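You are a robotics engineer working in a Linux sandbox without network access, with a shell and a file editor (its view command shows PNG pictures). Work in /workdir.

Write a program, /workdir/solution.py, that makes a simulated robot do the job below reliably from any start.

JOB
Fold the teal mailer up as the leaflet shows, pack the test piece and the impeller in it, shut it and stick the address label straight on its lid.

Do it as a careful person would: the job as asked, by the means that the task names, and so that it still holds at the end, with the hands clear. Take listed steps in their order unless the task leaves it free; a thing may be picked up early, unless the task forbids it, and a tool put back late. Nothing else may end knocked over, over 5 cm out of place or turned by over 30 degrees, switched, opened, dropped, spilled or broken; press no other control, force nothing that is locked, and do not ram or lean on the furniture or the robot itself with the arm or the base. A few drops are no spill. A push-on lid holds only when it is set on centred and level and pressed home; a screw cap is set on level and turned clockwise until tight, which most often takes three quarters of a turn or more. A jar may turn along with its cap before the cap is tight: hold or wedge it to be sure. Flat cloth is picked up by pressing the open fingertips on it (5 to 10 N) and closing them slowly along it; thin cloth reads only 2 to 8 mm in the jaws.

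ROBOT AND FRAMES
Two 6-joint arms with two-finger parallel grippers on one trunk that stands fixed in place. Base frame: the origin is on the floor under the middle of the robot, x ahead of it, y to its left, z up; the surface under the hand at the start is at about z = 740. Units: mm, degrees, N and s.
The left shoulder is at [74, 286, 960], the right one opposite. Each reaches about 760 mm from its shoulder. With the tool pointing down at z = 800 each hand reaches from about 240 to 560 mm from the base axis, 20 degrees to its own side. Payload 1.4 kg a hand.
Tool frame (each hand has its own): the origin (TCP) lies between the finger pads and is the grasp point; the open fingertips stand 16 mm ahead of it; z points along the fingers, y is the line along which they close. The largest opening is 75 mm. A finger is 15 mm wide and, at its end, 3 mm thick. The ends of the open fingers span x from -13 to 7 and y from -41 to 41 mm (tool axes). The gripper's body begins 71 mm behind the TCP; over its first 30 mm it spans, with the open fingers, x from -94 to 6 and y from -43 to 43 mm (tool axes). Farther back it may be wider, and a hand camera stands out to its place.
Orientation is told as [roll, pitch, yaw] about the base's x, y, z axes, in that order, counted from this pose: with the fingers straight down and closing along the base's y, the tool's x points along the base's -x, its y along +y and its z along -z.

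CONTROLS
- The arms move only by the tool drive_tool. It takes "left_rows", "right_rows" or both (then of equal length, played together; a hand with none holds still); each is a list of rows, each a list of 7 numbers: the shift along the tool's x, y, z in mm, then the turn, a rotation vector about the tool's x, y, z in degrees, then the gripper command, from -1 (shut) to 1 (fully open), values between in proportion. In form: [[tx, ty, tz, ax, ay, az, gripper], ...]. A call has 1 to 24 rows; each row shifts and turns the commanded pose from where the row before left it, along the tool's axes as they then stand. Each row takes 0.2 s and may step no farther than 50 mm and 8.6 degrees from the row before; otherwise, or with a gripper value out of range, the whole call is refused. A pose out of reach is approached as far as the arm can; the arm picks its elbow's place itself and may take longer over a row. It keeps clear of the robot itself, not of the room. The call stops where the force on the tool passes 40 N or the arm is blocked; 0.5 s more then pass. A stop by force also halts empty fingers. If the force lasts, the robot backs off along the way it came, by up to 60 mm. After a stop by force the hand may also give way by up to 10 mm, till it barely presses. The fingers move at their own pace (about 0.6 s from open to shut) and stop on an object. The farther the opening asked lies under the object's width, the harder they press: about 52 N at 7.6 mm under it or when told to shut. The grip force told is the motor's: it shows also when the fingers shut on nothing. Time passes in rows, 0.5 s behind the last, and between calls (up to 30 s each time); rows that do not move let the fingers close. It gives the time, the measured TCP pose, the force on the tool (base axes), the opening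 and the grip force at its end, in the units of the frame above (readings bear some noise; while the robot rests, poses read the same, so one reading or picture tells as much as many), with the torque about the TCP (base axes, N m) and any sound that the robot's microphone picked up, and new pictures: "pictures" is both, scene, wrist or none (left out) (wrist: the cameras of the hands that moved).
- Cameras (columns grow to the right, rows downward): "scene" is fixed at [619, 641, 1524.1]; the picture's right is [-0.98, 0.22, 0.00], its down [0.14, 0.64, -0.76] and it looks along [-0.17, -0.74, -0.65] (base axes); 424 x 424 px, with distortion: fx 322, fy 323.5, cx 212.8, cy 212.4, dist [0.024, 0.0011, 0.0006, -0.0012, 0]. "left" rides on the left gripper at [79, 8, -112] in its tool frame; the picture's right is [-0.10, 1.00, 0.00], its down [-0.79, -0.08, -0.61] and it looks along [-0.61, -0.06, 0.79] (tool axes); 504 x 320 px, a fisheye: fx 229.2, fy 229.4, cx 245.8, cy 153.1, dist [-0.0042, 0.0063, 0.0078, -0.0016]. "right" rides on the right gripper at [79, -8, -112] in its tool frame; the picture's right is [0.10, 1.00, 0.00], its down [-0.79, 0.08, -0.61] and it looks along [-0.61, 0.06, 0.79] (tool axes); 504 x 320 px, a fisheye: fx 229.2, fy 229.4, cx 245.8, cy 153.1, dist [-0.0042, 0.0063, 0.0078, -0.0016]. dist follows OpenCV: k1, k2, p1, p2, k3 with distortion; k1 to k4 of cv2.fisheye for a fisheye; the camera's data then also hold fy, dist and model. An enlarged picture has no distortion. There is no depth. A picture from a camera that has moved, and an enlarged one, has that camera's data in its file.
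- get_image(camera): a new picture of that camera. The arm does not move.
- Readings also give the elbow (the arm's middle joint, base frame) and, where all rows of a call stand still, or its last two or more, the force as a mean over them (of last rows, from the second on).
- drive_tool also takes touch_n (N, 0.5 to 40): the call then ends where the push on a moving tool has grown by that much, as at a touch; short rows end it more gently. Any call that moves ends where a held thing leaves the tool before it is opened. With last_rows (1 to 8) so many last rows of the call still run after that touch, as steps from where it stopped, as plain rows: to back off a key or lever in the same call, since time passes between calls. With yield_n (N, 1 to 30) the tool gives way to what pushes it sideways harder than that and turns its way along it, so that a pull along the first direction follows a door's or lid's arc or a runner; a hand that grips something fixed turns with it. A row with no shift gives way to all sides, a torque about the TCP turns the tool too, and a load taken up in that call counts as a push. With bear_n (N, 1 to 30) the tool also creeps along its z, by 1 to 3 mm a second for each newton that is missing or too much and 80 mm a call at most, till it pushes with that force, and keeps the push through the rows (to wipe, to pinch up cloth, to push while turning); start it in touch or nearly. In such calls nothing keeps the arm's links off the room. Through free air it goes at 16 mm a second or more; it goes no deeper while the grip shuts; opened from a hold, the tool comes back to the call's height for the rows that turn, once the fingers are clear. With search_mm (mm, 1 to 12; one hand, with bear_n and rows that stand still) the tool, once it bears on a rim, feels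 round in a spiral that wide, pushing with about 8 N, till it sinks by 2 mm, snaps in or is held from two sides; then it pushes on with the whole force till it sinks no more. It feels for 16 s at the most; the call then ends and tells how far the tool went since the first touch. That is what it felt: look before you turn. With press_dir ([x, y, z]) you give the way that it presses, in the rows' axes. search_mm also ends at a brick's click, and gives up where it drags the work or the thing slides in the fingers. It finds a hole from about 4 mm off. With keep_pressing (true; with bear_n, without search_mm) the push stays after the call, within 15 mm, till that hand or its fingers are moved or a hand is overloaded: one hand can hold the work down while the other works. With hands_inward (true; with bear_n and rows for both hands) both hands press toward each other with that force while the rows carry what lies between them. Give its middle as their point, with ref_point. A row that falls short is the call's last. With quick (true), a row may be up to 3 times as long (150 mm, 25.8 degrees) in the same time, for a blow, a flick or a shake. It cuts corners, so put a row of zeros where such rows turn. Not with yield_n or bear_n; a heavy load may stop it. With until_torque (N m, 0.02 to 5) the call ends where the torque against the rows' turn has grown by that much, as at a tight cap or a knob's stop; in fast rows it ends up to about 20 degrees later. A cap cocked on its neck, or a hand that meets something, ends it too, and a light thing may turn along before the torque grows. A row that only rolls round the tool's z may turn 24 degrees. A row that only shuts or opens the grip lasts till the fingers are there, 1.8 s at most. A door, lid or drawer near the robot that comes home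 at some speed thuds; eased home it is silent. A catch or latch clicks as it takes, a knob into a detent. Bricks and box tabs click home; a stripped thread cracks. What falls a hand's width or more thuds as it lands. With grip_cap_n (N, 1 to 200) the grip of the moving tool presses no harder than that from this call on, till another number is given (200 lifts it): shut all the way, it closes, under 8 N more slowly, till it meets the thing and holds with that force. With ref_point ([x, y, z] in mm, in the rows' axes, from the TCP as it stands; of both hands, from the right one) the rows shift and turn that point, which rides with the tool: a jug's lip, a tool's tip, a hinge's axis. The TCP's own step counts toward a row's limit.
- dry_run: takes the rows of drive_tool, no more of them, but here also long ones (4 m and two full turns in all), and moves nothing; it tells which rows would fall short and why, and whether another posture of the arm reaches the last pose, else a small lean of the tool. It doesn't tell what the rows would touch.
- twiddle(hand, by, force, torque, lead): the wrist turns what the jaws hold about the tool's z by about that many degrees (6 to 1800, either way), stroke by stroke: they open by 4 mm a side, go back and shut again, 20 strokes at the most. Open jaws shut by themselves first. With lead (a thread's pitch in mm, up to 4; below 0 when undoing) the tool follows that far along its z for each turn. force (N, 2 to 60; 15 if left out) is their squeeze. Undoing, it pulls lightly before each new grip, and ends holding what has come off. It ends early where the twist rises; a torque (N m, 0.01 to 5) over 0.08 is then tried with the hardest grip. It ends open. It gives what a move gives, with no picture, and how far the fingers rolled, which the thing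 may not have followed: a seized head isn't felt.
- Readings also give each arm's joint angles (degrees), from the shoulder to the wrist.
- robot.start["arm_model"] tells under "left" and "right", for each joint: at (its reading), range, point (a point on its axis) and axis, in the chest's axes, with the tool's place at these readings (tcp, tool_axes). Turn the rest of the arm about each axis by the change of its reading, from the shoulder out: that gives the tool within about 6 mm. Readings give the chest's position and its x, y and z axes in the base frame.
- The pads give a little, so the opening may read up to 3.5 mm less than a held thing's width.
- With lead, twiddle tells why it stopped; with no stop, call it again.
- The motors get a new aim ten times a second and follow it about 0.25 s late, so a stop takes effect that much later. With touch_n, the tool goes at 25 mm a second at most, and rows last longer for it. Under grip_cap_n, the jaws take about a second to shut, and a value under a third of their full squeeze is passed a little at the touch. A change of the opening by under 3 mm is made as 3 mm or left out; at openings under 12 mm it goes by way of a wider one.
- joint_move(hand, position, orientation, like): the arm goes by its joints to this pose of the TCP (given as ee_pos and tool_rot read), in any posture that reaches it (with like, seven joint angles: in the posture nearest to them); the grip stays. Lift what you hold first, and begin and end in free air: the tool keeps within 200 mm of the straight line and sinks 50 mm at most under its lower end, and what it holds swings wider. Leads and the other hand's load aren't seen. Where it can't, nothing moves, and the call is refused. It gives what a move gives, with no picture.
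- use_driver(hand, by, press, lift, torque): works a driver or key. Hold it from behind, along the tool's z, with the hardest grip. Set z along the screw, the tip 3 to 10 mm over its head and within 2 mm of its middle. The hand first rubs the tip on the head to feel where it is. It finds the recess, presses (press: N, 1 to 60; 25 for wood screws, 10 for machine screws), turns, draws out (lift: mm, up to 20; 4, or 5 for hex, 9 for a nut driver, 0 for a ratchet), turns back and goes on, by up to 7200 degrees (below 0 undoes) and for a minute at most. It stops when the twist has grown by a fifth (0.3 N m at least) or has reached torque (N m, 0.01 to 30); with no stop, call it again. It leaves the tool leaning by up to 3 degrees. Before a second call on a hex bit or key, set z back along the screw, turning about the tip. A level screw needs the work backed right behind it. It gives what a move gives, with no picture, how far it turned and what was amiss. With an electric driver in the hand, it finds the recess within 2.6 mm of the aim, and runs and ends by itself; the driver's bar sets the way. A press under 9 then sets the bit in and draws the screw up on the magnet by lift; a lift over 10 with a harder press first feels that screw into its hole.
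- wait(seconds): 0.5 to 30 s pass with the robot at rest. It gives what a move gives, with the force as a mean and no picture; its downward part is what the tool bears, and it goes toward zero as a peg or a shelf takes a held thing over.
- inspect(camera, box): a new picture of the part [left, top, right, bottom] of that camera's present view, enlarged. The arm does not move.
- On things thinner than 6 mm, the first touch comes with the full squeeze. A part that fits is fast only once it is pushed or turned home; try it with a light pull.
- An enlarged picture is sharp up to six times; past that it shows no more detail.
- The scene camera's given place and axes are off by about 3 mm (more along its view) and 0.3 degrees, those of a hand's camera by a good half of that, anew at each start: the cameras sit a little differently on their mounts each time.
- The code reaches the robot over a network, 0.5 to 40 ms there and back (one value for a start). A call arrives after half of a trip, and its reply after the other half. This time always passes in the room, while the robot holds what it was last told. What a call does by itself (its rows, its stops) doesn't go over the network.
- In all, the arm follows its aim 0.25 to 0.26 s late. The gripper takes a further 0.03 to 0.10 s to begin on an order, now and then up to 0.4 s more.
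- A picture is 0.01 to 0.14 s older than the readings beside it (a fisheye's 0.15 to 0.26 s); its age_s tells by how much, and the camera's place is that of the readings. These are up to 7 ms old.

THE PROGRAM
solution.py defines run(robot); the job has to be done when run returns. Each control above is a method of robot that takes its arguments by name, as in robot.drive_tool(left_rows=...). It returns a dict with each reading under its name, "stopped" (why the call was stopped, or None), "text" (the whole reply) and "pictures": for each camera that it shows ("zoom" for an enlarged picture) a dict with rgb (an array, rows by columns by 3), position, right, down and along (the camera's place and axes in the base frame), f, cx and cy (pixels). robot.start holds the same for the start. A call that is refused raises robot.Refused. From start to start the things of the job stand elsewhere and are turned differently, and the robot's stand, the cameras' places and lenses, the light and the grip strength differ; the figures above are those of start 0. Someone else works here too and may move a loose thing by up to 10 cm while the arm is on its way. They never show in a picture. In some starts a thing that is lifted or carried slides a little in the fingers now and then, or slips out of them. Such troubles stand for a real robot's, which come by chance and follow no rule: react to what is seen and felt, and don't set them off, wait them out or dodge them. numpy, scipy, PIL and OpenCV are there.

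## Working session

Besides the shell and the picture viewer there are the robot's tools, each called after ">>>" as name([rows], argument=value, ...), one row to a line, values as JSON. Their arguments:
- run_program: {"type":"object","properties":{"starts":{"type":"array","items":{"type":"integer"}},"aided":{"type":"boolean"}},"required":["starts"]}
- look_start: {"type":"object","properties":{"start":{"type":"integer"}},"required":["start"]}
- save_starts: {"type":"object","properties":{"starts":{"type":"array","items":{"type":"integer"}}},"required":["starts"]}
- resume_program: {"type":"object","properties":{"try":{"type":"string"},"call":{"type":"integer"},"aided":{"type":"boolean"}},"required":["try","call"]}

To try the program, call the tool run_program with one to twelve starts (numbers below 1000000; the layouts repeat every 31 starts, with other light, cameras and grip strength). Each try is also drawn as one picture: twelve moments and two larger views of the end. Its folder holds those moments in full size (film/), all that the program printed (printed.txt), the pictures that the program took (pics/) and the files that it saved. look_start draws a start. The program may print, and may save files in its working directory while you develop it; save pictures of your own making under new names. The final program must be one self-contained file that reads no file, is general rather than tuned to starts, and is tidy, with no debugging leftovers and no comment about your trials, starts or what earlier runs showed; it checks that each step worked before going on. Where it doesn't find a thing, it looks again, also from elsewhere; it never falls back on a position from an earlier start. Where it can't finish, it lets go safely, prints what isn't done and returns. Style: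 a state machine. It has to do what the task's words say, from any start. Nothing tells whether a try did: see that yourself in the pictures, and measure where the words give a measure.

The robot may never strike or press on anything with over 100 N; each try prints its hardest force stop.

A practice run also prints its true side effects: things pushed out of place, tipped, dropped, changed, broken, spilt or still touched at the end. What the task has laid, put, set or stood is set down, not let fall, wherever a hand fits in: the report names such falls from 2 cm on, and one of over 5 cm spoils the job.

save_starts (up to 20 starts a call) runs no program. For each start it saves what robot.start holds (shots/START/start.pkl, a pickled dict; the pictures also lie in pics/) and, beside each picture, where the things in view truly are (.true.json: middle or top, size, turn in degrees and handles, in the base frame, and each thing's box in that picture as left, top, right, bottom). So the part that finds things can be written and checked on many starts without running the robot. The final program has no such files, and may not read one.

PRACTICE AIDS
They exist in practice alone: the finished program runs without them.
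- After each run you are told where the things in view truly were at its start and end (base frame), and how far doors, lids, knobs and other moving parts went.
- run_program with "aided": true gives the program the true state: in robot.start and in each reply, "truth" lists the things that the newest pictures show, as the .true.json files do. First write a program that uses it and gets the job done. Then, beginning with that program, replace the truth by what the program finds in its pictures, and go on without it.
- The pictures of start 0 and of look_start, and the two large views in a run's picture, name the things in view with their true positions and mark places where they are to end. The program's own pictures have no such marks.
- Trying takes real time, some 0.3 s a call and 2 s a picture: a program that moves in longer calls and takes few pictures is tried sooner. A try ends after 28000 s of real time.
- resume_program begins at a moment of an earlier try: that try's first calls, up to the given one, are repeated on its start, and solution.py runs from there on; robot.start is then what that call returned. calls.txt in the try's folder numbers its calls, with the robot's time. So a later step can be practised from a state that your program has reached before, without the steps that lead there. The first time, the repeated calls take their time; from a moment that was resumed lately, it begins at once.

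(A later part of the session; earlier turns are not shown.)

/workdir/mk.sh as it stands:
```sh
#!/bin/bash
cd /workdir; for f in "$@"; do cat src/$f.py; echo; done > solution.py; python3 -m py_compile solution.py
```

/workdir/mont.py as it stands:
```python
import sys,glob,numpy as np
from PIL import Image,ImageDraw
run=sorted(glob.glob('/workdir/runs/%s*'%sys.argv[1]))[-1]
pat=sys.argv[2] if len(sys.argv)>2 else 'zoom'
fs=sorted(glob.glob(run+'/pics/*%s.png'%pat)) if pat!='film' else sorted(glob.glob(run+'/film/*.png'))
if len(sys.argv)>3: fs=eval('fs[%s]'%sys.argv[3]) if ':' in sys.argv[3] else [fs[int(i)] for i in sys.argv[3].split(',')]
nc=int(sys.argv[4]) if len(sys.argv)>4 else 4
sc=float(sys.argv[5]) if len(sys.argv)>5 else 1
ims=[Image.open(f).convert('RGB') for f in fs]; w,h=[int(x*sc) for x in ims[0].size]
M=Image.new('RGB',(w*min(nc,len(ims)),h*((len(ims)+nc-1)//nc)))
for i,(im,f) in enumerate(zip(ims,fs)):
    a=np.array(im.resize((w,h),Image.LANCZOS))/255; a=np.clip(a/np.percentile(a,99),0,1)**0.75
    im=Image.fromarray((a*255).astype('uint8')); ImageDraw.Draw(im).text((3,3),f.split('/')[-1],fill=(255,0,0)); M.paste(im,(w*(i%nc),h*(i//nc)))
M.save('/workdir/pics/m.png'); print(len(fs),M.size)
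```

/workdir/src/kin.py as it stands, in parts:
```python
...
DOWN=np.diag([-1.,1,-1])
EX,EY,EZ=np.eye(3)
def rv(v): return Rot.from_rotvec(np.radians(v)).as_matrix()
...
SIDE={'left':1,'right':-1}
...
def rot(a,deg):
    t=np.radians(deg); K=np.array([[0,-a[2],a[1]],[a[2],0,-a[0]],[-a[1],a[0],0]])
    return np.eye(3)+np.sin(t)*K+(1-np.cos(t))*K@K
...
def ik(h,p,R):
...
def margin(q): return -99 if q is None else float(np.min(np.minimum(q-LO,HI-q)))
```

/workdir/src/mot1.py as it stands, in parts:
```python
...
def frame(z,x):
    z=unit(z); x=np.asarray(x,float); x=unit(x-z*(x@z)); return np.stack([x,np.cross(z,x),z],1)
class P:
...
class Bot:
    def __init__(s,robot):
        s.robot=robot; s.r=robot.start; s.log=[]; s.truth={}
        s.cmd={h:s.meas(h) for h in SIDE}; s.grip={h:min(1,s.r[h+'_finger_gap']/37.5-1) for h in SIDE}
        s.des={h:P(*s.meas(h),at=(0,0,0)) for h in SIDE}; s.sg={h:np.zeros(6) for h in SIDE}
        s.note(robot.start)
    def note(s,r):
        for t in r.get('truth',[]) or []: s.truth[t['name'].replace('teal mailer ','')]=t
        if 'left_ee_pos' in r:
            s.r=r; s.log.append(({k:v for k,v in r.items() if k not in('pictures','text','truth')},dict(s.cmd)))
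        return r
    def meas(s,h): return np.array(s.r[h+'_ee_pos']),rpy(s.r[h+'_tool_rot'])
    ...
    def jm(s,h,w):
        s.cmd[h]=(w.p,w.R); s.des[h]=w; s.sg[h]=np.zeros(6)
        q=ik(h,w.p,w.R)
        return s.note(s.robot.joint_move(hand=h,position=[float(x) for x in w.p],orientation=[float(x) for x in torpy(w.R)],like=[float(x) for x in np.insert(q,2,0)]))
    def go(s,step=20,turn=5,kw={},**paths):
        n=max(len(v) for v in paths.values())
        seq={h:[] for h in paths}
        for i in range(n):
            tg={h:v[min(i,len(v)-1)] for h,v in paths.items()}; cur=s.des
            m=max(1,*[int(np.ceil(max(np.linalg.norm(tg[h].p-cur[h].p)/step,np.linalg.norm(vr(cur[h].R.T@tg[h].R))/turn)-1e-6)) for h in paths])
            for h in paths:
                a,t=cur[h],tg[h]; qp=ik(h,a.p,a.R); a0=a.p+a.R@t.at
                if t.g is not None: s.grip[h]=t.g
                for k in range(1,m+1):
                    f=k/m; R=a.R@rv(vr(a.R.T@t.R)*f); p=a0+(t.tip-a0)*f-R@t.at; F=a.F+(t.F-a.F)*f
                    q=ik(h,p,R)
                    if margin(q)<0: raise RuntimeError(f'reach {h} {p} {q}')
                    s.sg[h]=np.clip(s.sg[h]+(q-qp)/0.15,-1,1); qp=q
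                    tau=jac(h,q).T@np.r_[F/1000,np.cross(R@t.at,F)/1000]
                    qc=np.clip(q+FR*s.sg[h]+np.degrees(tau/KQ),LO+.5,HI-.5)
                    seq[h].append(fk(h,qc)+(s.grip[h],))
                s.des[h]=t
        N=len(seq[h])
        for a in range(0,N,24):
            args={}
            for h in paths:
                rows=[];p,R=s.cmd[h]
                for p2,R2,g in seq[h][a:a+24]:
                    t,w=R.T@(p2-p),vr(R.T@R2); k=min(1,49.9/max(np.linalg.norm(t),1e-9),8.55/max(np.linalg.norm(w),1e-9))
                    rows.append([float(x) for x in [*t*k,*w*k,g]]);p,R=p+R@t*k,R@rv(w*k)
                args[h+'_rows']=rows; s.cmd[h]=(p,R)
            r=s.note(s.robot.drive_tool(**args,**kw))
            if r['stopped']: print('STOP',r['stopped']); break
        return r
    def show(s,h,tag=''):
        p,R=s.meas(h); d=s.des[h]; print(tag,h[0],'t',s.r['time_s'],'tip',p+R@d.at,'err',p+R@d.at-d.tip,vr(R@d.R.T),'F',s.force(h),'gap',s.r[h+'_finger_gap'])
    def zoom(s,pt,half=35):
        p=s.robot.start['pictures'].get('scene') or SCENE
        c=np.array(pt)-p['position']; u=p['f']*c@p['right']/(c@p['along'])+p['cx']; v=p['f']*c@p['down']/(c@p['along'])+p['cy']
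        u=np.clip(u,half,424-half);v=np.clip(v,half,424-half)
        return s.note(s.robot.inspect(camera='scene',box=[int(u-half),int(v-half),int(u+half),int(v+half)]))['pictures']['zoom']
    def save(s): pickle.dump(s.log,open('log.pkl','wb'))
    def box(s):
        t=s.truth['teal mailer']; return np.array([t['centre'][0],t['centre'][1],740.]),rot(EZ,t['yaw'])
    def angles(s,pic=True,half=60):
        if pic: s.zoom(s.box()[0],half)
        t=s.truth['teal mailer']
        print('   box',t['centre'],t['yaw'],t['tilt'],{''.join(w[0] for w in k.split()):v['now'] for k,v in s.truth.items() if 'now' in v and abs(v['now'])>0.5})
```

View /workdir/pics/m.png

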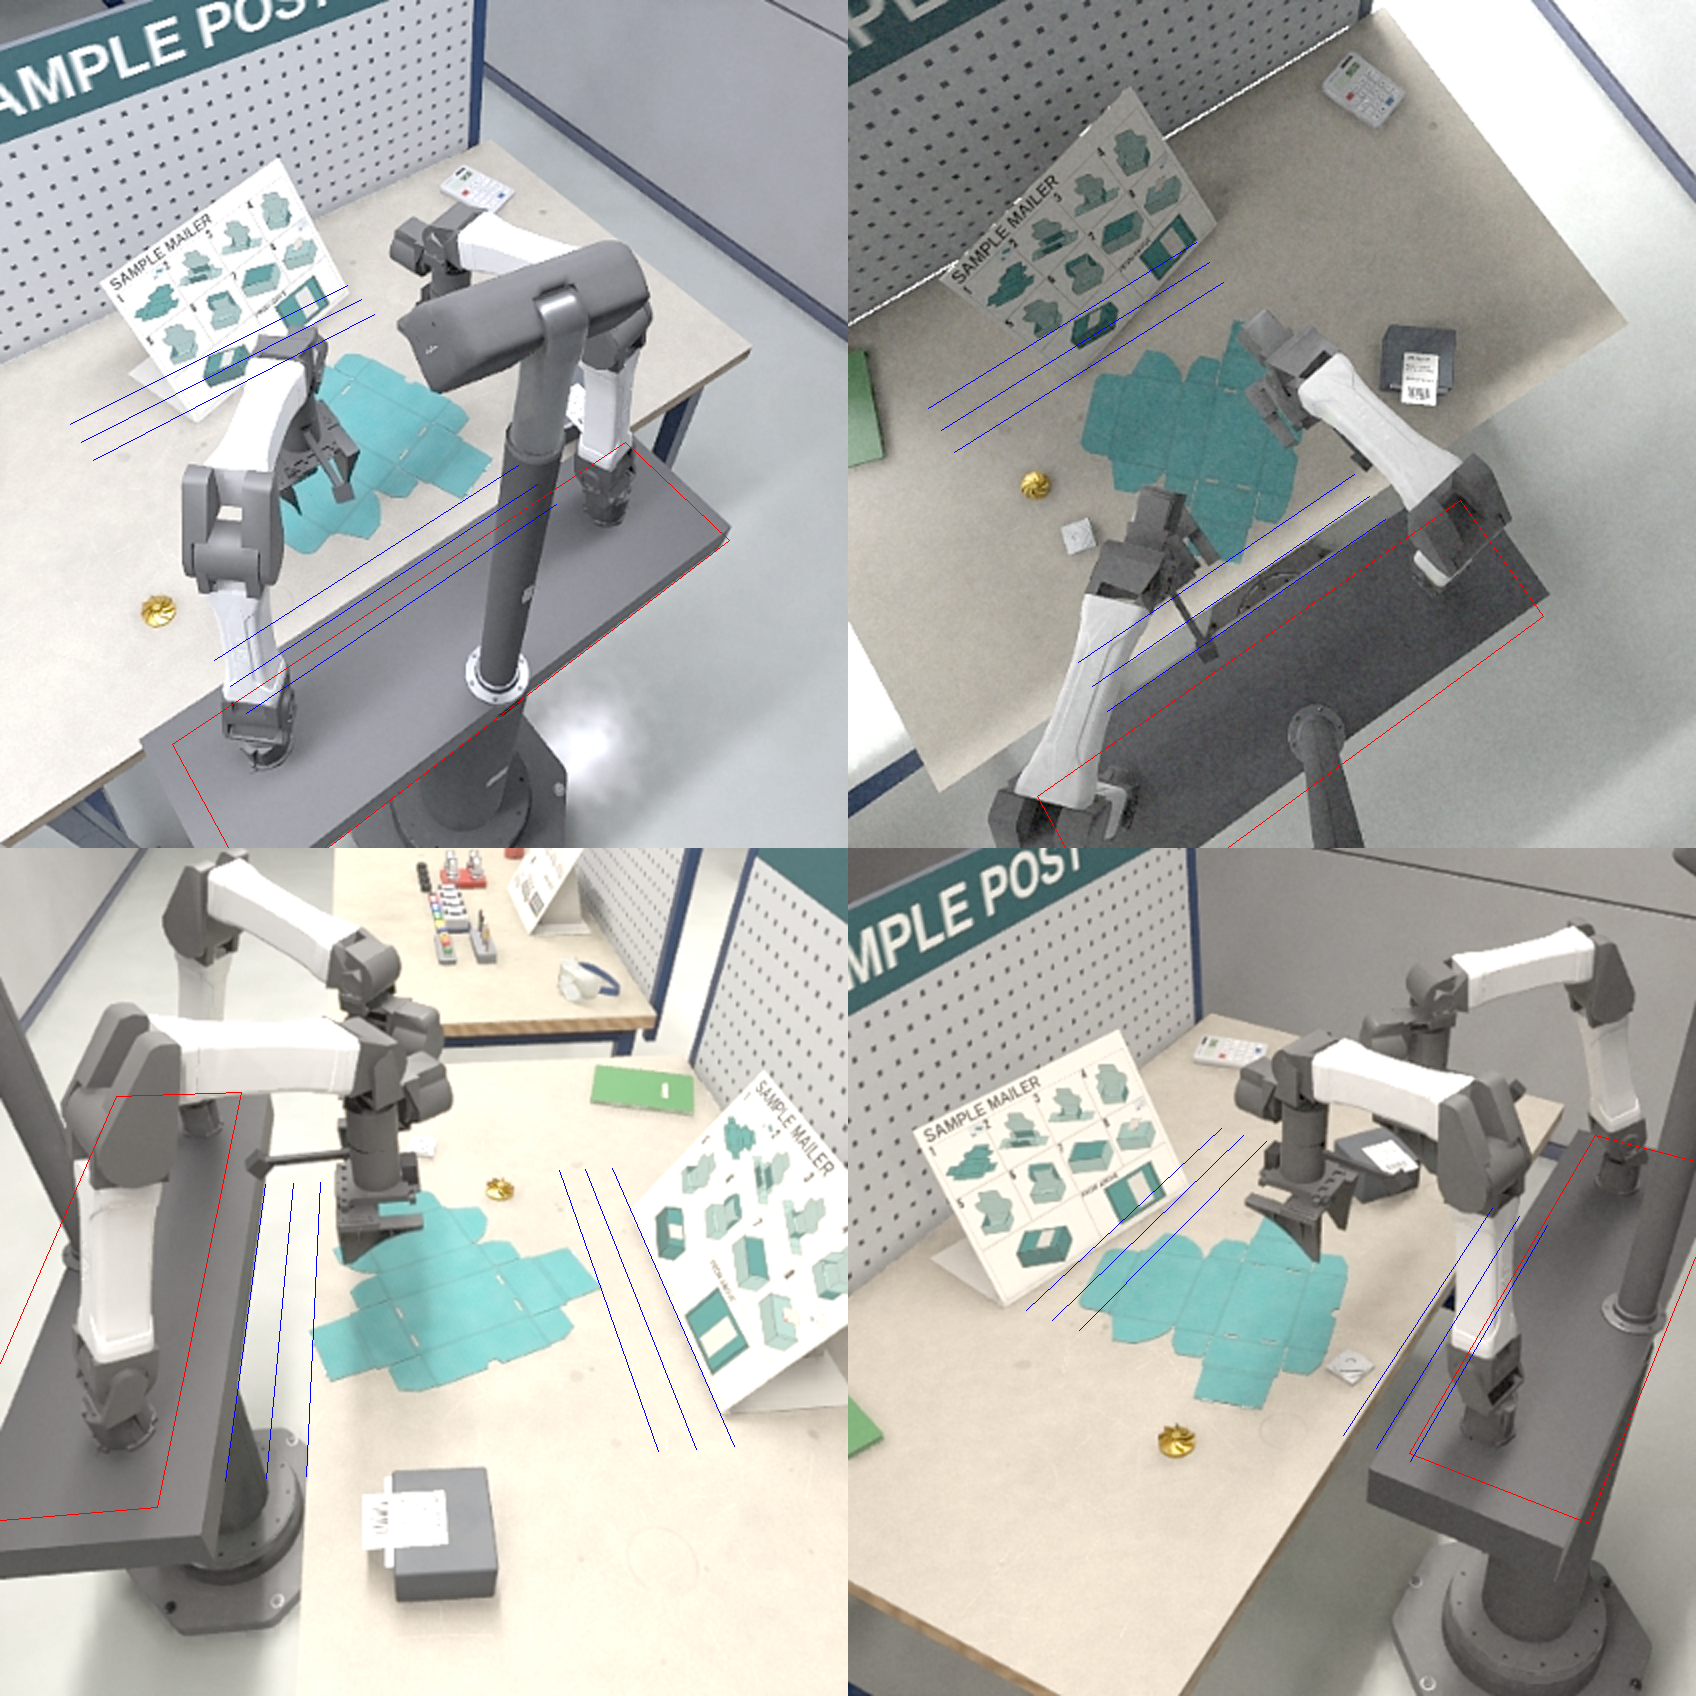

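```bash
cd /workdir; python3 - <<'E'
s=open('src/mot1.py').read()
s=s.replace("""            if r['stopped']: print('STOP',r['stopped']); break""","""            for k in r:
                if 'reach' in k: print('SHORT',k,r[k])
            if r['stopped']: print('STOP',r['stopped']); break""")
open('src/mot1.py','w').write(s)
E
cat > src/e2.py <<'E'
def run(robot):
    b=Bot(robot); c,M=b.box()
    W=lambda *a: c+M@np.array(a,float)
    RL=rot(EZ,60)@DOWN
    b.jm('right',P(W(40,30,80),RL))
    b.go(right=[P(W(40,30,40),RL,-1),P(W(40,30,15),RL)]); b.show('right')
    b.go(right=[P(W(40,30,3),RL),P(W(40,30,3),RL,F=(0,0,-10))]); b.show('right')
    al=32; h='left'; X=40
    d=M@[0,1,0]; z=d*np.cos(np.radians(al))-EZ*np.sin(np.radians(al))
    for sg in (1,-1):
        R=frame(z,sg*np.cross(d,EZ)); at=(1,38.5*np.sign(-R[2,1]),16)
        q=ik(h,P(W(X,-135,0),R,at=at).p,R); print(q)
        if margin(q)>0: break
    b.jm(h,P(W(X,-135,70),R,at=at))
    b.go(left=[P(W(X,-135,20),R,at=at)]); b.show(h)
    b.go(left=[P(W(X,-135,0),R,at=at),P(W(X,-135,0),R,at=at,F=(0,0,-2))],step=5); b.show(h)
    for y in (-125,-115,-105,-95):
        b.go(left=[P(W(X,y,0),R,at=at,F=(0,0,-2)+2*d)],step=3); b.show(h,y); b.angles(half=35)
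    for y,zz in ((-95,15),(-90,30),(-75,40),(-55,45)):
        b.go(left=[P(W(X,y,zz),R,at=at,F=1*d)],step=5); b.show(h,y); b.angles(half=35)
    b.go(left=[P(W(X,-135,60),R,at=at)],step=15); b.show(h,y); b.angles(half=35)
    b.save()
E
./mk.sh kin mot1 e2
```

```text
(no output)
```

>>> run_program(starts=[22], aided=true)

```text
start 22: the program ran to its end; ended at 19 s after 24 calls; force stops 0; side effects: sp box is still touched; picture: runs/012_start22/film.png
truly, at the start (base frame, mm): teal mailer middle [433.0, -12.0, 741.0], turned -180.0 degrees; test piece middle [264.0, 212.0, 749.0], turned 80.0 degrees; teal mailer inside top [433.0, -16.0, 743.0], turned -180.0 degrees; impeller middle [492.0, 318.0, 749.0], turned -51.0 degrees; address label middle [363.0, -390.0, 815.0], turned -90.0 degrees; teal mailer right lid wing middle [328.0, -187.0, 741.0], turned to 0.0 degrees (shut 90.0, open 0.0); teal mailer lid middle [433.0, -187.0, 741.0], turned to -0.0 degrees (shut 90.0, open 0.0); teal mailer right back ear middle [318.0, -99.0, 741.0], turned to 0.0 degrees (shut 90.0, open 0.0); teal mailer back wall middle [433.0, -100.0, 741.0], turned to -0.0 degrees (shut 90.0, open 0.0); teal mailer tuck flap middle [433.0, -269.0, 741.0], turned to -0.0 degrees (shut 90.0, open 0.0); teal mailer right outer wall middle [308.0, -12.0, 741.0], turned to -0.0 degrees (shut 90.0, open 0.0); teal mailer left lid wing middle [538.0, -187.0, 741.0], turned to 0.0 degrees (shut 90.0, open 0.0); teal mailer right front ear middle [318.0, 74.0, 741.0], turned to -0.0 degrees (shut 90.0, open 0.0); label feeder middle [401.0, -390.0, 777.0], turned -90.0 degrees; teal mailer right wall top middle [273.0, -12.0, 741.0], turned to 0.0 degrees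 (shut 90.0, open 0.0); teal mailer right inner wall middle [239.0, -12.0, 741.0], turned to 0.0 degrees (shut 90.0, open 0.0)
truly, at the end (base frame, mm): teal mailer middle [432.0, -19.0, 741.0], turned -180.0 degrees; test piece middle [264.0, 212.0, 749.0], turned 80.0 degrees; teal mailer inside top [432.0, -23.0, 743.0], turned -180.0 degrees; impeller middle [492.0, 318.0, 749.0], turned -51.0 degrees; address label middle [363.0, -390.0, 815.0], turned -90.0 degrees; teal mailer back wall middle [433.0, -107.0, 741.0], turned to 0.0 degrees (shut 90.0, open 0.0); teal mailer right back ear middle [318.0, -106.0, 742.0], turned to 0.0 degrees (shut 90.0, open 0.0); teal mailer right outer wall middle [307.0, -20.0, 742.0], turned to 0.0 degrees (shut 90.0, open 0.0); teal mailer front wall middle [431.0, 69.0, 742.0], turned to 0.7 degrees (shut 90.0, open 0.0); teal mailer right wall top middle [272.0, -20.0, 742.0], turned to -0.0 degrees (shut 90.0, open 0.0); teal mailer lid middle [433.0, -193.0, 742.0], turned to -0.0 degrees (shut 90.0, open 0.0); teal mailer right front ear middle [316.0, 67.0, 742.0], turned to 0.0 degrees (shut 90.0, open 0.0); teal mailer right lid wing middle [328.0, -195.0, 742.0], turned to 0.0 degrees (shut 90.0, open 0.0); teal mailer left back ear middle [548.0, -105.0, 742.0], turned to 0.0 degrees (shut 90.0, open 0.0); teal mailer right inner wall middle [238.0, -20.0, 742.0], turned to -0.0 degrees (shut 90.0, open 0.0); teal mailer left outer wall middle [557.0, -18.0, 742.0], turned to 0.1 degrees (shut 90.0, open 0.0)
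truly, parts that move: teal mailer right lid wing turns from 90 (shut) to 0 (open) degrees: 0 at the start, 0 to 0 on the way, 0 at the end; teal mailer lid turns from 90 (shut) to 0 (open) degrees: -0 at the start, -0 to -0 on the way, -0 at the end; teal mailer right back ear turns from 90 (shut) to 0 (open) degrees: 0 at the start, 0 to 0 on the way, 0 at the end; teal mailer back wall turns from 90 (shut) to 0 (open) degrees: -0 at the start, -0 to 0.1 on the way, 0 at the end; teal mailer tuck flap turns from 90 (shut) to 0 (open) degrees: -0 at the start, -0 to -0 on the way, -0 at the end; teal mailer right outer wall turns from 90 (shut) to 0 (open) degrees: -0 at the start, -0 to -0 on the way, 0 at the end; teal mailer left lid wing turns from 90 (shut) to 0 (open) degrees: 0 at the start, 0 to 0 on the way, 0 at the end; teal mailer right front ear turns from 90 (shut) to 0 (open) degrees: -0 at the start, -0 to -0 on the way, 0 at the end
 r t 2.4 tip [390.8 -40.3 755.6] err [-2.2  1.7  0.6] [0.4 0.1 0.1] F [-1.3 -0.1  3.6] gap 0.0
 r t 3.4 tip [389.4 -38.9 741.8] err [-3.6  3.1 -1.2] [0.6 0.3 0.1] F [-1.3  0.5 10.6] gap 0.0
[  6.5  46.7 109.1  14.   32.6  12.1]
 l t 5.6 tip [391.8 125.3 758.3] err [-1.2  2.3 -1.7] [0.5 0.1 0.6] F [-0.1  0.5  3.9] gap 75.0
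 l t 7.2 tip [389.1 125.5 742. ] err [-3.9  2.5  2. ] [0.1 1.  0.7] F [-4.3  1.7  7.8] gap 74.8
-125 l t 8.5 tip [391.4 120.5 743. ] err [-1.6  7.5  3. ] [0.3 1.5 1.5] F [-3.3  3.8  5.6] gap 74.8
   box [433.0, -12.0, 741.0] -180.0 0 {}
-115 l t 9.9 tip [394.5 112.3 743.3] err [1.5 9.3 3.3] [0.6 0.9 1.5] F [0.  8.4 8.1] gap 74.8
   box [433.0, -12.0, 741.0] -180.0 0 {}
-105 l t 11.3 tip [397.2 104.6 743.6] err [ 4.2 11.6  3.6] [0.9 0.5 1.7] F [1.6 5.6 2.9] gap 74.8
   box [433.0, -12.0, 741.0] -180.0 0 {}
-95 l t 12.7 tip [398.3  98.  743.9] err [ 5.3 15.   3.9] [0.9 0.8 2.3] F [ 1.6 10.7  7.5] gap 74.8
   box [433.0, -14.0, 741.0] 180.0 0 {}
-95 l t 13.9 tip [391.4  93.1 746.8] err [-1.6 10.1 -8.2] [2.1 1.  1.4] F [ 3.6  6.  -5.8] gap 75.0
   box [432.0, -19.0, 741.0] -180.0 0 {}
SHORT left hand out of reach, approached as far as the arm can row 4 (row 4: the arm would meet the other arm; short by 4.0 mm and 0.0 degrees)
-90 l t 15.3 tip [391.5  92.8 751.4] err [ -1.5  14.8 -18.6] [3.1 0.7 1.3] F [ 4.1  5.1 -4.8] gap 75.0
   box [432.0, -19.0, 742.0] -180.0 0 {'fw': 4.2}
SHORT left hand out of reach, approached as far as the arm can row 1 (row 1: the arm would meet the other arm; short by 6.0 mm and 1.0 degrees)
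-75 l t 16.1 tip [391.5  92.8 751.5] err [ -1.5  29.8 -28.5] [3.1 0.7 1.3] F [ 4.1  5.1 -4.3] gap 75.0
   box [432.0, -19.0, 742.0] -180.0 0 {'fw': 4.2}
SHORT left hand out of reach, approached as far as the arm can row 1 (row 1: the arm would meet the other arm; short by 5.0 mm and 0.0 degrees)
-55 l t 16.9 tip [391.4  92.7 751.5] err [ -1.6  49.7 -33.5] [3.1 0.7 1.3] F [ 3.8  4.2 -4.4] gap 75.0
   box [432.0, -19.0, 742.0] -180.0 0 {'fw': 4.3}
-55 l t 18.7 tip [386.2 162.6 779.1] err [ -6.8  39.6 -20.9] [ 0.5  1.7 -0.2] F [ 6.9  1.6 -3.4] gap 75.0
   box [432.0, -19.0, 741.0] -180.0 0 {'fw': 0.7}
```

```bash
cd /workdir; python3 mont.py 012 zoom : 3
```

```text
9 (1272, 1272)
```

View /workdir/pics/m.png

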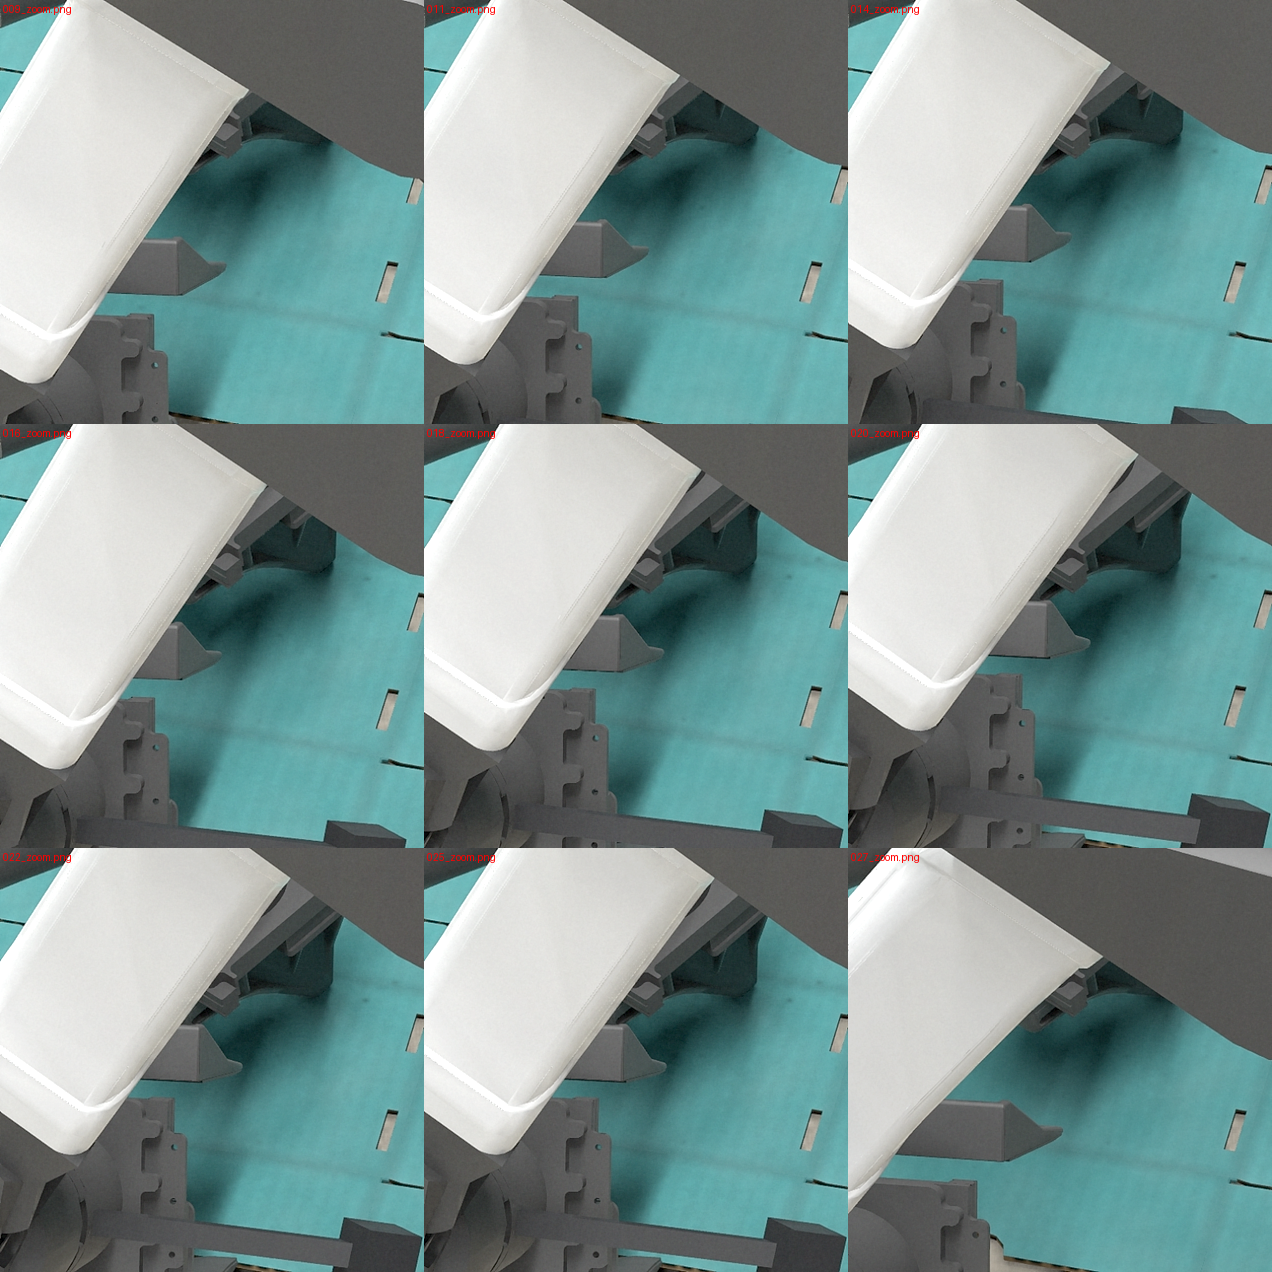

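```bash
cd /workdir; cat >> src/mot1.py <<'E'
def pointing(az,al,roll=0):
    """tool z along azimuth az, al below level; roll 0: closing direction level, camera up"""
    d=rot(EZ,az)@EX; z=d*np.cos(np.radians(al))-EZ*np.sin(np.radians(al))
    return frame(z,d*np.sin(np.radians(al))+EZ*np.cos(np.radians(al)))@rot(EZ,roll)
def cs(a): return np.cos(np.radians(a)),np.sin(np.radians(a))
E
cat > src/e2.py <<'E'
def run(robot):
    b=Bot(robot); c,M=b.box(); yaw=b.truth['teal mailer']['yaw']
    W=lambda *a: c+M@np.array(a,float)
    RL=pointing(70,60,180); H=(70,40)
    print(ik('right',P(W(*H,3),RL).p,RL))
    b.jm('right',P(W(*H,80),RL))
    b.go(right=[P(W(*H,40),RL,-1),P(W(*H,15),RL)]); b.show('right')
    b.go(right=[P(W(*H,3),RL),P(W(*H,3),RL,F=(0,0,-12))]); b.show('right')
    h='left'; X=-50; d=M@[0,1,0]
    R=pointing(yaw+90,45,-90)
    print(ik(h,P(W(X,-135,0),R).p,R))
    b.jm(h,P(W(X,-135,70),R))
    b.go(left=[P(W(X,-135,40),R,-1),P(W(X,-135,15),R)]); b.show(h)
    b.go(left=[P(W(X,-130,0),R),P(W(X,-130,0),R,F=(0,0,-1))],step=5); b.show(h)
    b.go(left=[P(W(X,-121,0),R,F=(0,0,-1)),P(W(X,-121,1),R,F=4*d)],step=3); b.show(h); b.angles(half=35)
    for a in (10,20,30):
        co,si=cs(a); b.go(left=[P(W(X,-56.5-64*co,1.5+64*si),R,F=M@[0,4*co+2*si,-4*si+2*co])],step=3); b.show(h,a); b.angles(half=35)
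    b.go(left=[P(W(X,-135,20),R)],step=10); b.show(h,'off'); b.angles(half=35)
    for top in (60,90,120,150):
        path=[P(W(X,-135,5),R),P(W(X,-110,5),R)]
        for a in range(20,top+1,10):
            co,si=cs(a); path.append(P(W(X,-56.5-45*co-3*si,1.5+45*si-3*co),R,F=M@[0,si,co]))
        b.go(left=path,step=8); b.show(h,top); b.angles(half=35)
        b.go(left=[P(W(X,-90,70),R),P(W(X,-135,40),R)],step=10); b.angles(half=35)
    robot.wait(seconds=20); b.angles(half=35)
    b.save()
E
./mk.sh kin mot1 e2
```

```text
(no output)
```

>>> run_program(starts=[10], aided=true)

```text
start 10: the program ran to its end; ended at 46 s after 34 calls; force stops 2, the hardest at 48 N; side effects: none; picture: runs/013_start10/film.png
truly, at the start (base frame, mm): teal mailer middle [483.0, -36.0, 741.0], turned -130.0 degrees; test piece middle [417.0, 219.0, 749.0], turned -109.0 degrees; teal mailer inside top [486.0, -39.0, 743.0], turned -130.0 degrees; impeller middle [536.0, 425.0, 749.0], turned 169.0 degrees; address label middle [419.0, -375.0, 815.0], turned -101.0 degrees; teal mailer right front ear middle [343.0, -70.0, 741.0], turned to -0.0 degrees (shut 90.0, open 0.0); teal mailer right inner wall middle [359.0, -186.0, 741.0], turned to 0.0 degrees (shut 90.0, open 0.0); teal mailer right wall top middle [381.0, -159.0, 741.0], turned to 0.0 degrees (shut 90.0, open 0.0); teal mailer right outer wall middle [403.0, -133.0, 741.0], turned to -0.0 degrees (shut 90.0, open 0.0); teal mailer front wall middle [416.0, 20.0, 741.0], turned to 0.0 degrees (shut 90.0, open 0.0); teal mailer right back ear middle [477.0, -180.0, 741.0], turned to 0.0 degrees (shut 90.0, open 0.0); teal mailer back wall middle [551.0, -92.0, 741.0], turned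 to -0.0 degrees (shut 90.0, open 0.0); teal mailer left front ear middle [490.0, 108.0, 741.0], turned to -0.0 degrees (shut 90.0, open 0.0); teal mailer right lid wing middle [551.0, -229.0, 741.0], turned to 0.0 degrees (shut 90.0, open 0.0); label feeder middle [456.0, -383.0, 777.0], turned -101.0 degrees; teal mailer left outer wall middle [563.0, 60.0, 741.0], turned to -0.0 degrees (shut 90.0, open 0.0)
truly, at the end (base frame, mm): teal mailer middle [484.0, -36.0, 741.0], turned -130.0 degrees; test piece middle [417.0, 219.0, 749.0], turned -109.0 degrees; teal mailer inside top [487.0, -38.0, 743.0], turned -130.0 degrees; impeller middle [536.0, 425.0, 749.0], turned 169.0 degrees; address label middle [419.0, -375.0, 815.0], turned -101.0 degrees; teal mailer right back ear middle [477.0, -179.0, 742.0], turned to 0.0 degrees (shut 90.0, open 0.0); teal mailer right outer wall middle [404.0, -132.0, 742.0], turned to 0.0 degrees (shut 90.0, open 0.0); teal mailer right wall top middle [382.0, -159.0, 742.0], turned to -0.0 degrees (shut 90.0, open 0.0); teal mailer back wall middle [552.0, -92.0, 742.0], turned to 0.0 degrees (shut 90.0, open 0.0); teal mailer right inner wall middle [360.0, -185.0, 742.0], turned to -0.0 degrees (shut 90.0, open 0.0); teal mailer right front ear middle [344.0, -69.0, 742.0], turned to 0.0 degrees (shut 90.0, open 0.0); teal mailer right lid wing middle [551.0, -228.0, 742.0], turned to 0.0 degrees (shut 90.0, open 0.0); teal mailer front wall middle [416.0, 20.0, 741.0], turned to -0.0 degrees (shut 90.0, open 0.0); teal mailer lid middle [618.0, -147.0, 742.0], turned to -0.0 degrees (shut 90.0, open 0.0); teal mailer left front ear middle [490.0, 108.0, 742.0], turned to 0.0 degrees (shut 90.0, open 0.0); teal mailer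 left back ear middle [624.0, -2.0, 742.0], turned to -0.0 degrees (shut 90.0, open 0.0)
truly, parts that move: teal mailer right front ear turns from 90 (shut) to 0 (open) degrees: -0 at the start, -0 to -0 on the way, 0 at the end; teal mailer right inner wall turns from 90 (shut) to 0 (open) degrees: 0 at the start, 0 to 0 on the way, -0 at the end; teal mailer right wall top turns from 90 (shut) to 0 (open) degrees: 0 at the start, 0 to 0 on the way, -0 at the end; teal mailer right outer wall turns from 90 (shut) to 0 (open) degrees: -0 at the start, -0 to -0 on the way, 0 at the end; teal mailer front wall turns from 90 (shut) to 0 (open) degrees: 0 at the start, 0 to 0 on the way, -0 at the end; teal mailer right back ear turns from 90 (shut) to 0 (open) degrees: 0 at the start, 0 to 0 on the way, 0 at the end; teal mailer back wall turns from 90 (shut) to 0 (open) degrees: -0 at the start, -0 to -0 on the way, 0 at the end; teal mailer left front ear turns from 90 (shut) to 0 (open) degrees: -0 at the start, -0 to -0 on the way, 0 at the end
 box [483.0, -36.0, 741.0] -130.0 0 {}
10 l t 10.6 tip [446.6  59.6 785.3] err [ 23.  -19.5  32.7] [-4.3 -6.5 -0.4] F [ 0.7 -1.7 -7. ] gap 0.0
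   box [483.0, -36.0, 741.0] -130.0 0 {}
20 l t 12.0 tip [447.3  57.6 795.1] err [ 21.5 -19.7  31.7] [-4.4 -6.4 -0.6] F [ 0.9  0.4 -4.1] gap 0.0
   box [483.0, -36.0, 741.0] -130.0 0 {}
30 l t 13.3 tip [446.6  56.5 798.9] err [ 17.2 -17.7  25.4] [-3.5 -5.  -0.7] F [-0.4  0.2 -5. ] gap 0.0
   box [483.0, -36.0, 741.0] -130.0 0 {}
off l t 14.4 tip [409.9  91.5 757.6] err [-1.8  2.5 -2.4] [0.3 0.3 0. ] F [ 1.5 -1.7  5.7] gap 0.0
   box [483.0, -36.0, 741.0] -130.0 0 {}
STOP stopped in row 4 (left hand): the force on the tool passed its limit at 40 N (the readings are from after the stop); the commanded pose is now the measured one
60 l t 15.6 tip [411.1  88.6 749.3] err [-41.5  33.9 -29.7] [-0.3 -0.3 -0.2] F [-0.1 -0.3 -0.4] gap 0.0
   box [484.0, -36.0, 741.0] -130.0 0 {}
   box [484.0, -36.0, 741.0] -130.0 0 {}
STOP stopped in row 5 (left hand): the force on the tool passed its limit at 48 N (the readings are from after the stop); the commanded pose is now the measured one
90 l t 19.6 tip [370.3 123.8 748.1] err [-99.2  83.2 -38.4] [-2.1 -5.3 -0.6] F [-2.2 -0.1 -2.3] gap 0.0
   box [484.0, -36.0, 741.0] -130.0 0 {}
SHORT left hand out of reach, approached as far as the arm can row 7 (row 7: the arm would meet the robot's body; short by 8.0 mm and 0.0 degrees)
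   box [484.0, -36.0, 741.0] -130.0 0 {}
SHORT left hand out of reach, approached as far as the arm can row 1 (row 1: the arm would meet the robot's body; short by 7.0 mm and 0.0 degrees)
120 l t 22.5 tip [328.3 161.7 748.8] err [-158.8  135.9  -33.2] [-1.4 -3.4 -0.8] F [ 1.  -2.2  3.5] gap 0.0
   box [484.0, -36.0, 741.0] -130.0 0 {}
SHORT left hand out of reach, approached as far as the arm can row 1 (row 1: joint 3, 4 at its end (1 is at the shoulder); short by 7.0 mm and 1.0 degrees)
   box [484.0, -36.0, 741.0] -130.0 0 {}
SHORT left hand out of reach, approached as far as the arm can row 2 (row 2: joint 3, 4 at its end (1 is at the shoulder); short by 7.0 mm and 1.0 degrees)
150 l t 24.3 tip [323.5 165.6 751.8] err [-177.1  151.   -14.8] [-1.5 -3.5 -0.8] F [-0.6 -2.1  4.1] gap 0.0
   box [484.0, -36.0, 741.0] -130.0 0 {}
SHORT left hand out of reach, approached as far as the arm can row 1 (row 1: joint 3, 4 at its end (1 is at the shoulder); short by 12.0 mm and 0.0 degrees)
   box [484.0, -36.0, 741.0] -130.0 0 {}
   box [484.0, -36.0, 741.0] -130.0 0 {}
```

```bash
cd /workdir; python3 mont.py 013 zoom :12 4 0.8
```

```text
12 (1356, 1017)
```

View /workdir/pics/m.png

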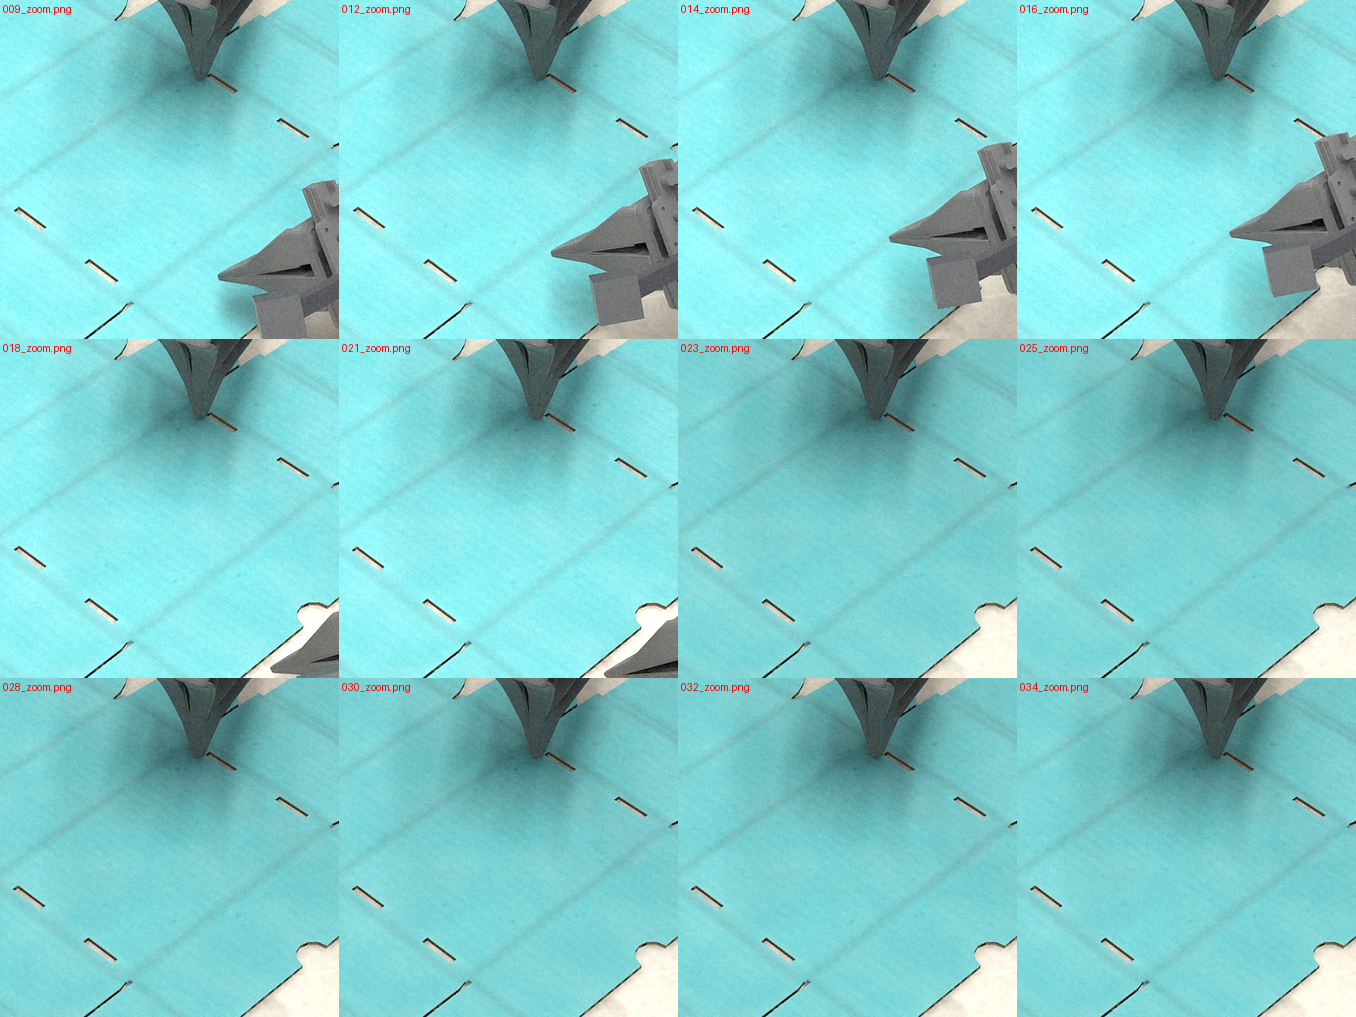

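```bash
cd /workdir; python3 - <<'E'
s=open('src/mot1.py').read()
s=s.replace("""            for k in r:
                if 'reach' in k: print('SHORT',k,r[k])
            if r['stopped']: print('STOP',r['stopped']); break""","""            bad=[k+r[k] for k in r if 'reach' in k]+([r['stopped']] if r['stopped'] else [])
            if bad:
                print('STOP',bad)
                for h in paths: s.cmd[h]=s.meas(h); s.des[h]=P(*s.meas(h),at=(0,0,0))
                if s.strict: s.save(); raise RuntimeError('stop')
                break""").replace("s.log=[];","s.log=[]; s.strict=True;")
open('src/mot1.py','w').write(s)
E
cat > src/e3.py <<'E'
def run(robot):
    b=Bot(robot); c,M=b.box(); b.strict=False
    rng=np.random.default_rng(1); out=[]
    park={h:P([300,520*SIDE[h],1000],rot(EZ,30*SIDE[h])@DOWN) for h in SIDE}
    for h in SIDE: b.jm(h,park[h])
    mid=c+M@[0,70,0]
    out.append(('scene',b.zoom(mid,95)))
    for h in SIDE:
        n=0
        while n<24:
            R=pointing(-SIDE[h]*rng.uniform(-20,110),rng.uniform(35,100),rng.uniform(-180,180))
            p=mid+[rng.uniform(-120,60),rng.uniform(-100,100),rng.uniform(60,150)]
            w=P(p,R); q=ik(h,w.p,R)
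            if margin(q)<10 or q[2]<25 or q[2]>135: continue
            look=R@[-.4,0,.9]
            if look[2]>-.55: continue
            w0=P(p+rng.uniform(-15,15,3)+[0,0,15],rv(rng.uniform(-4,4,3))@R)
            if margin(ik(h,w0.p,w0.R))<3: continue
            try: b.jm(h,w0)
            except robot.Refused as e: continue
            r=b.go(**{h:[w]}); q0=ik(h,w0.p,w0.R)
            r2=robot.wait(seconds=.5); b.note(r2)
            pic=robot.get_image(camera=h)['pictures'][h]
            out.append((h,pic,b.meas(h),q-q0,q)); n+=1
        b.jm(h,P(b.meas(h)[0]+[0,0,80],b.meas(h)[1])) if margin(ik(h,P(b.meas(h)[0]+[0,0,80],b.meas(h)[1]).p,b.meas(h)[1]))>0 else 0
        b.jm(h,park[h])
    pickle.dump((out,b.truth),open('cal.pkl','wb'))
E
./mk.sh kin mot1 e3
```

```text
(no output)
```

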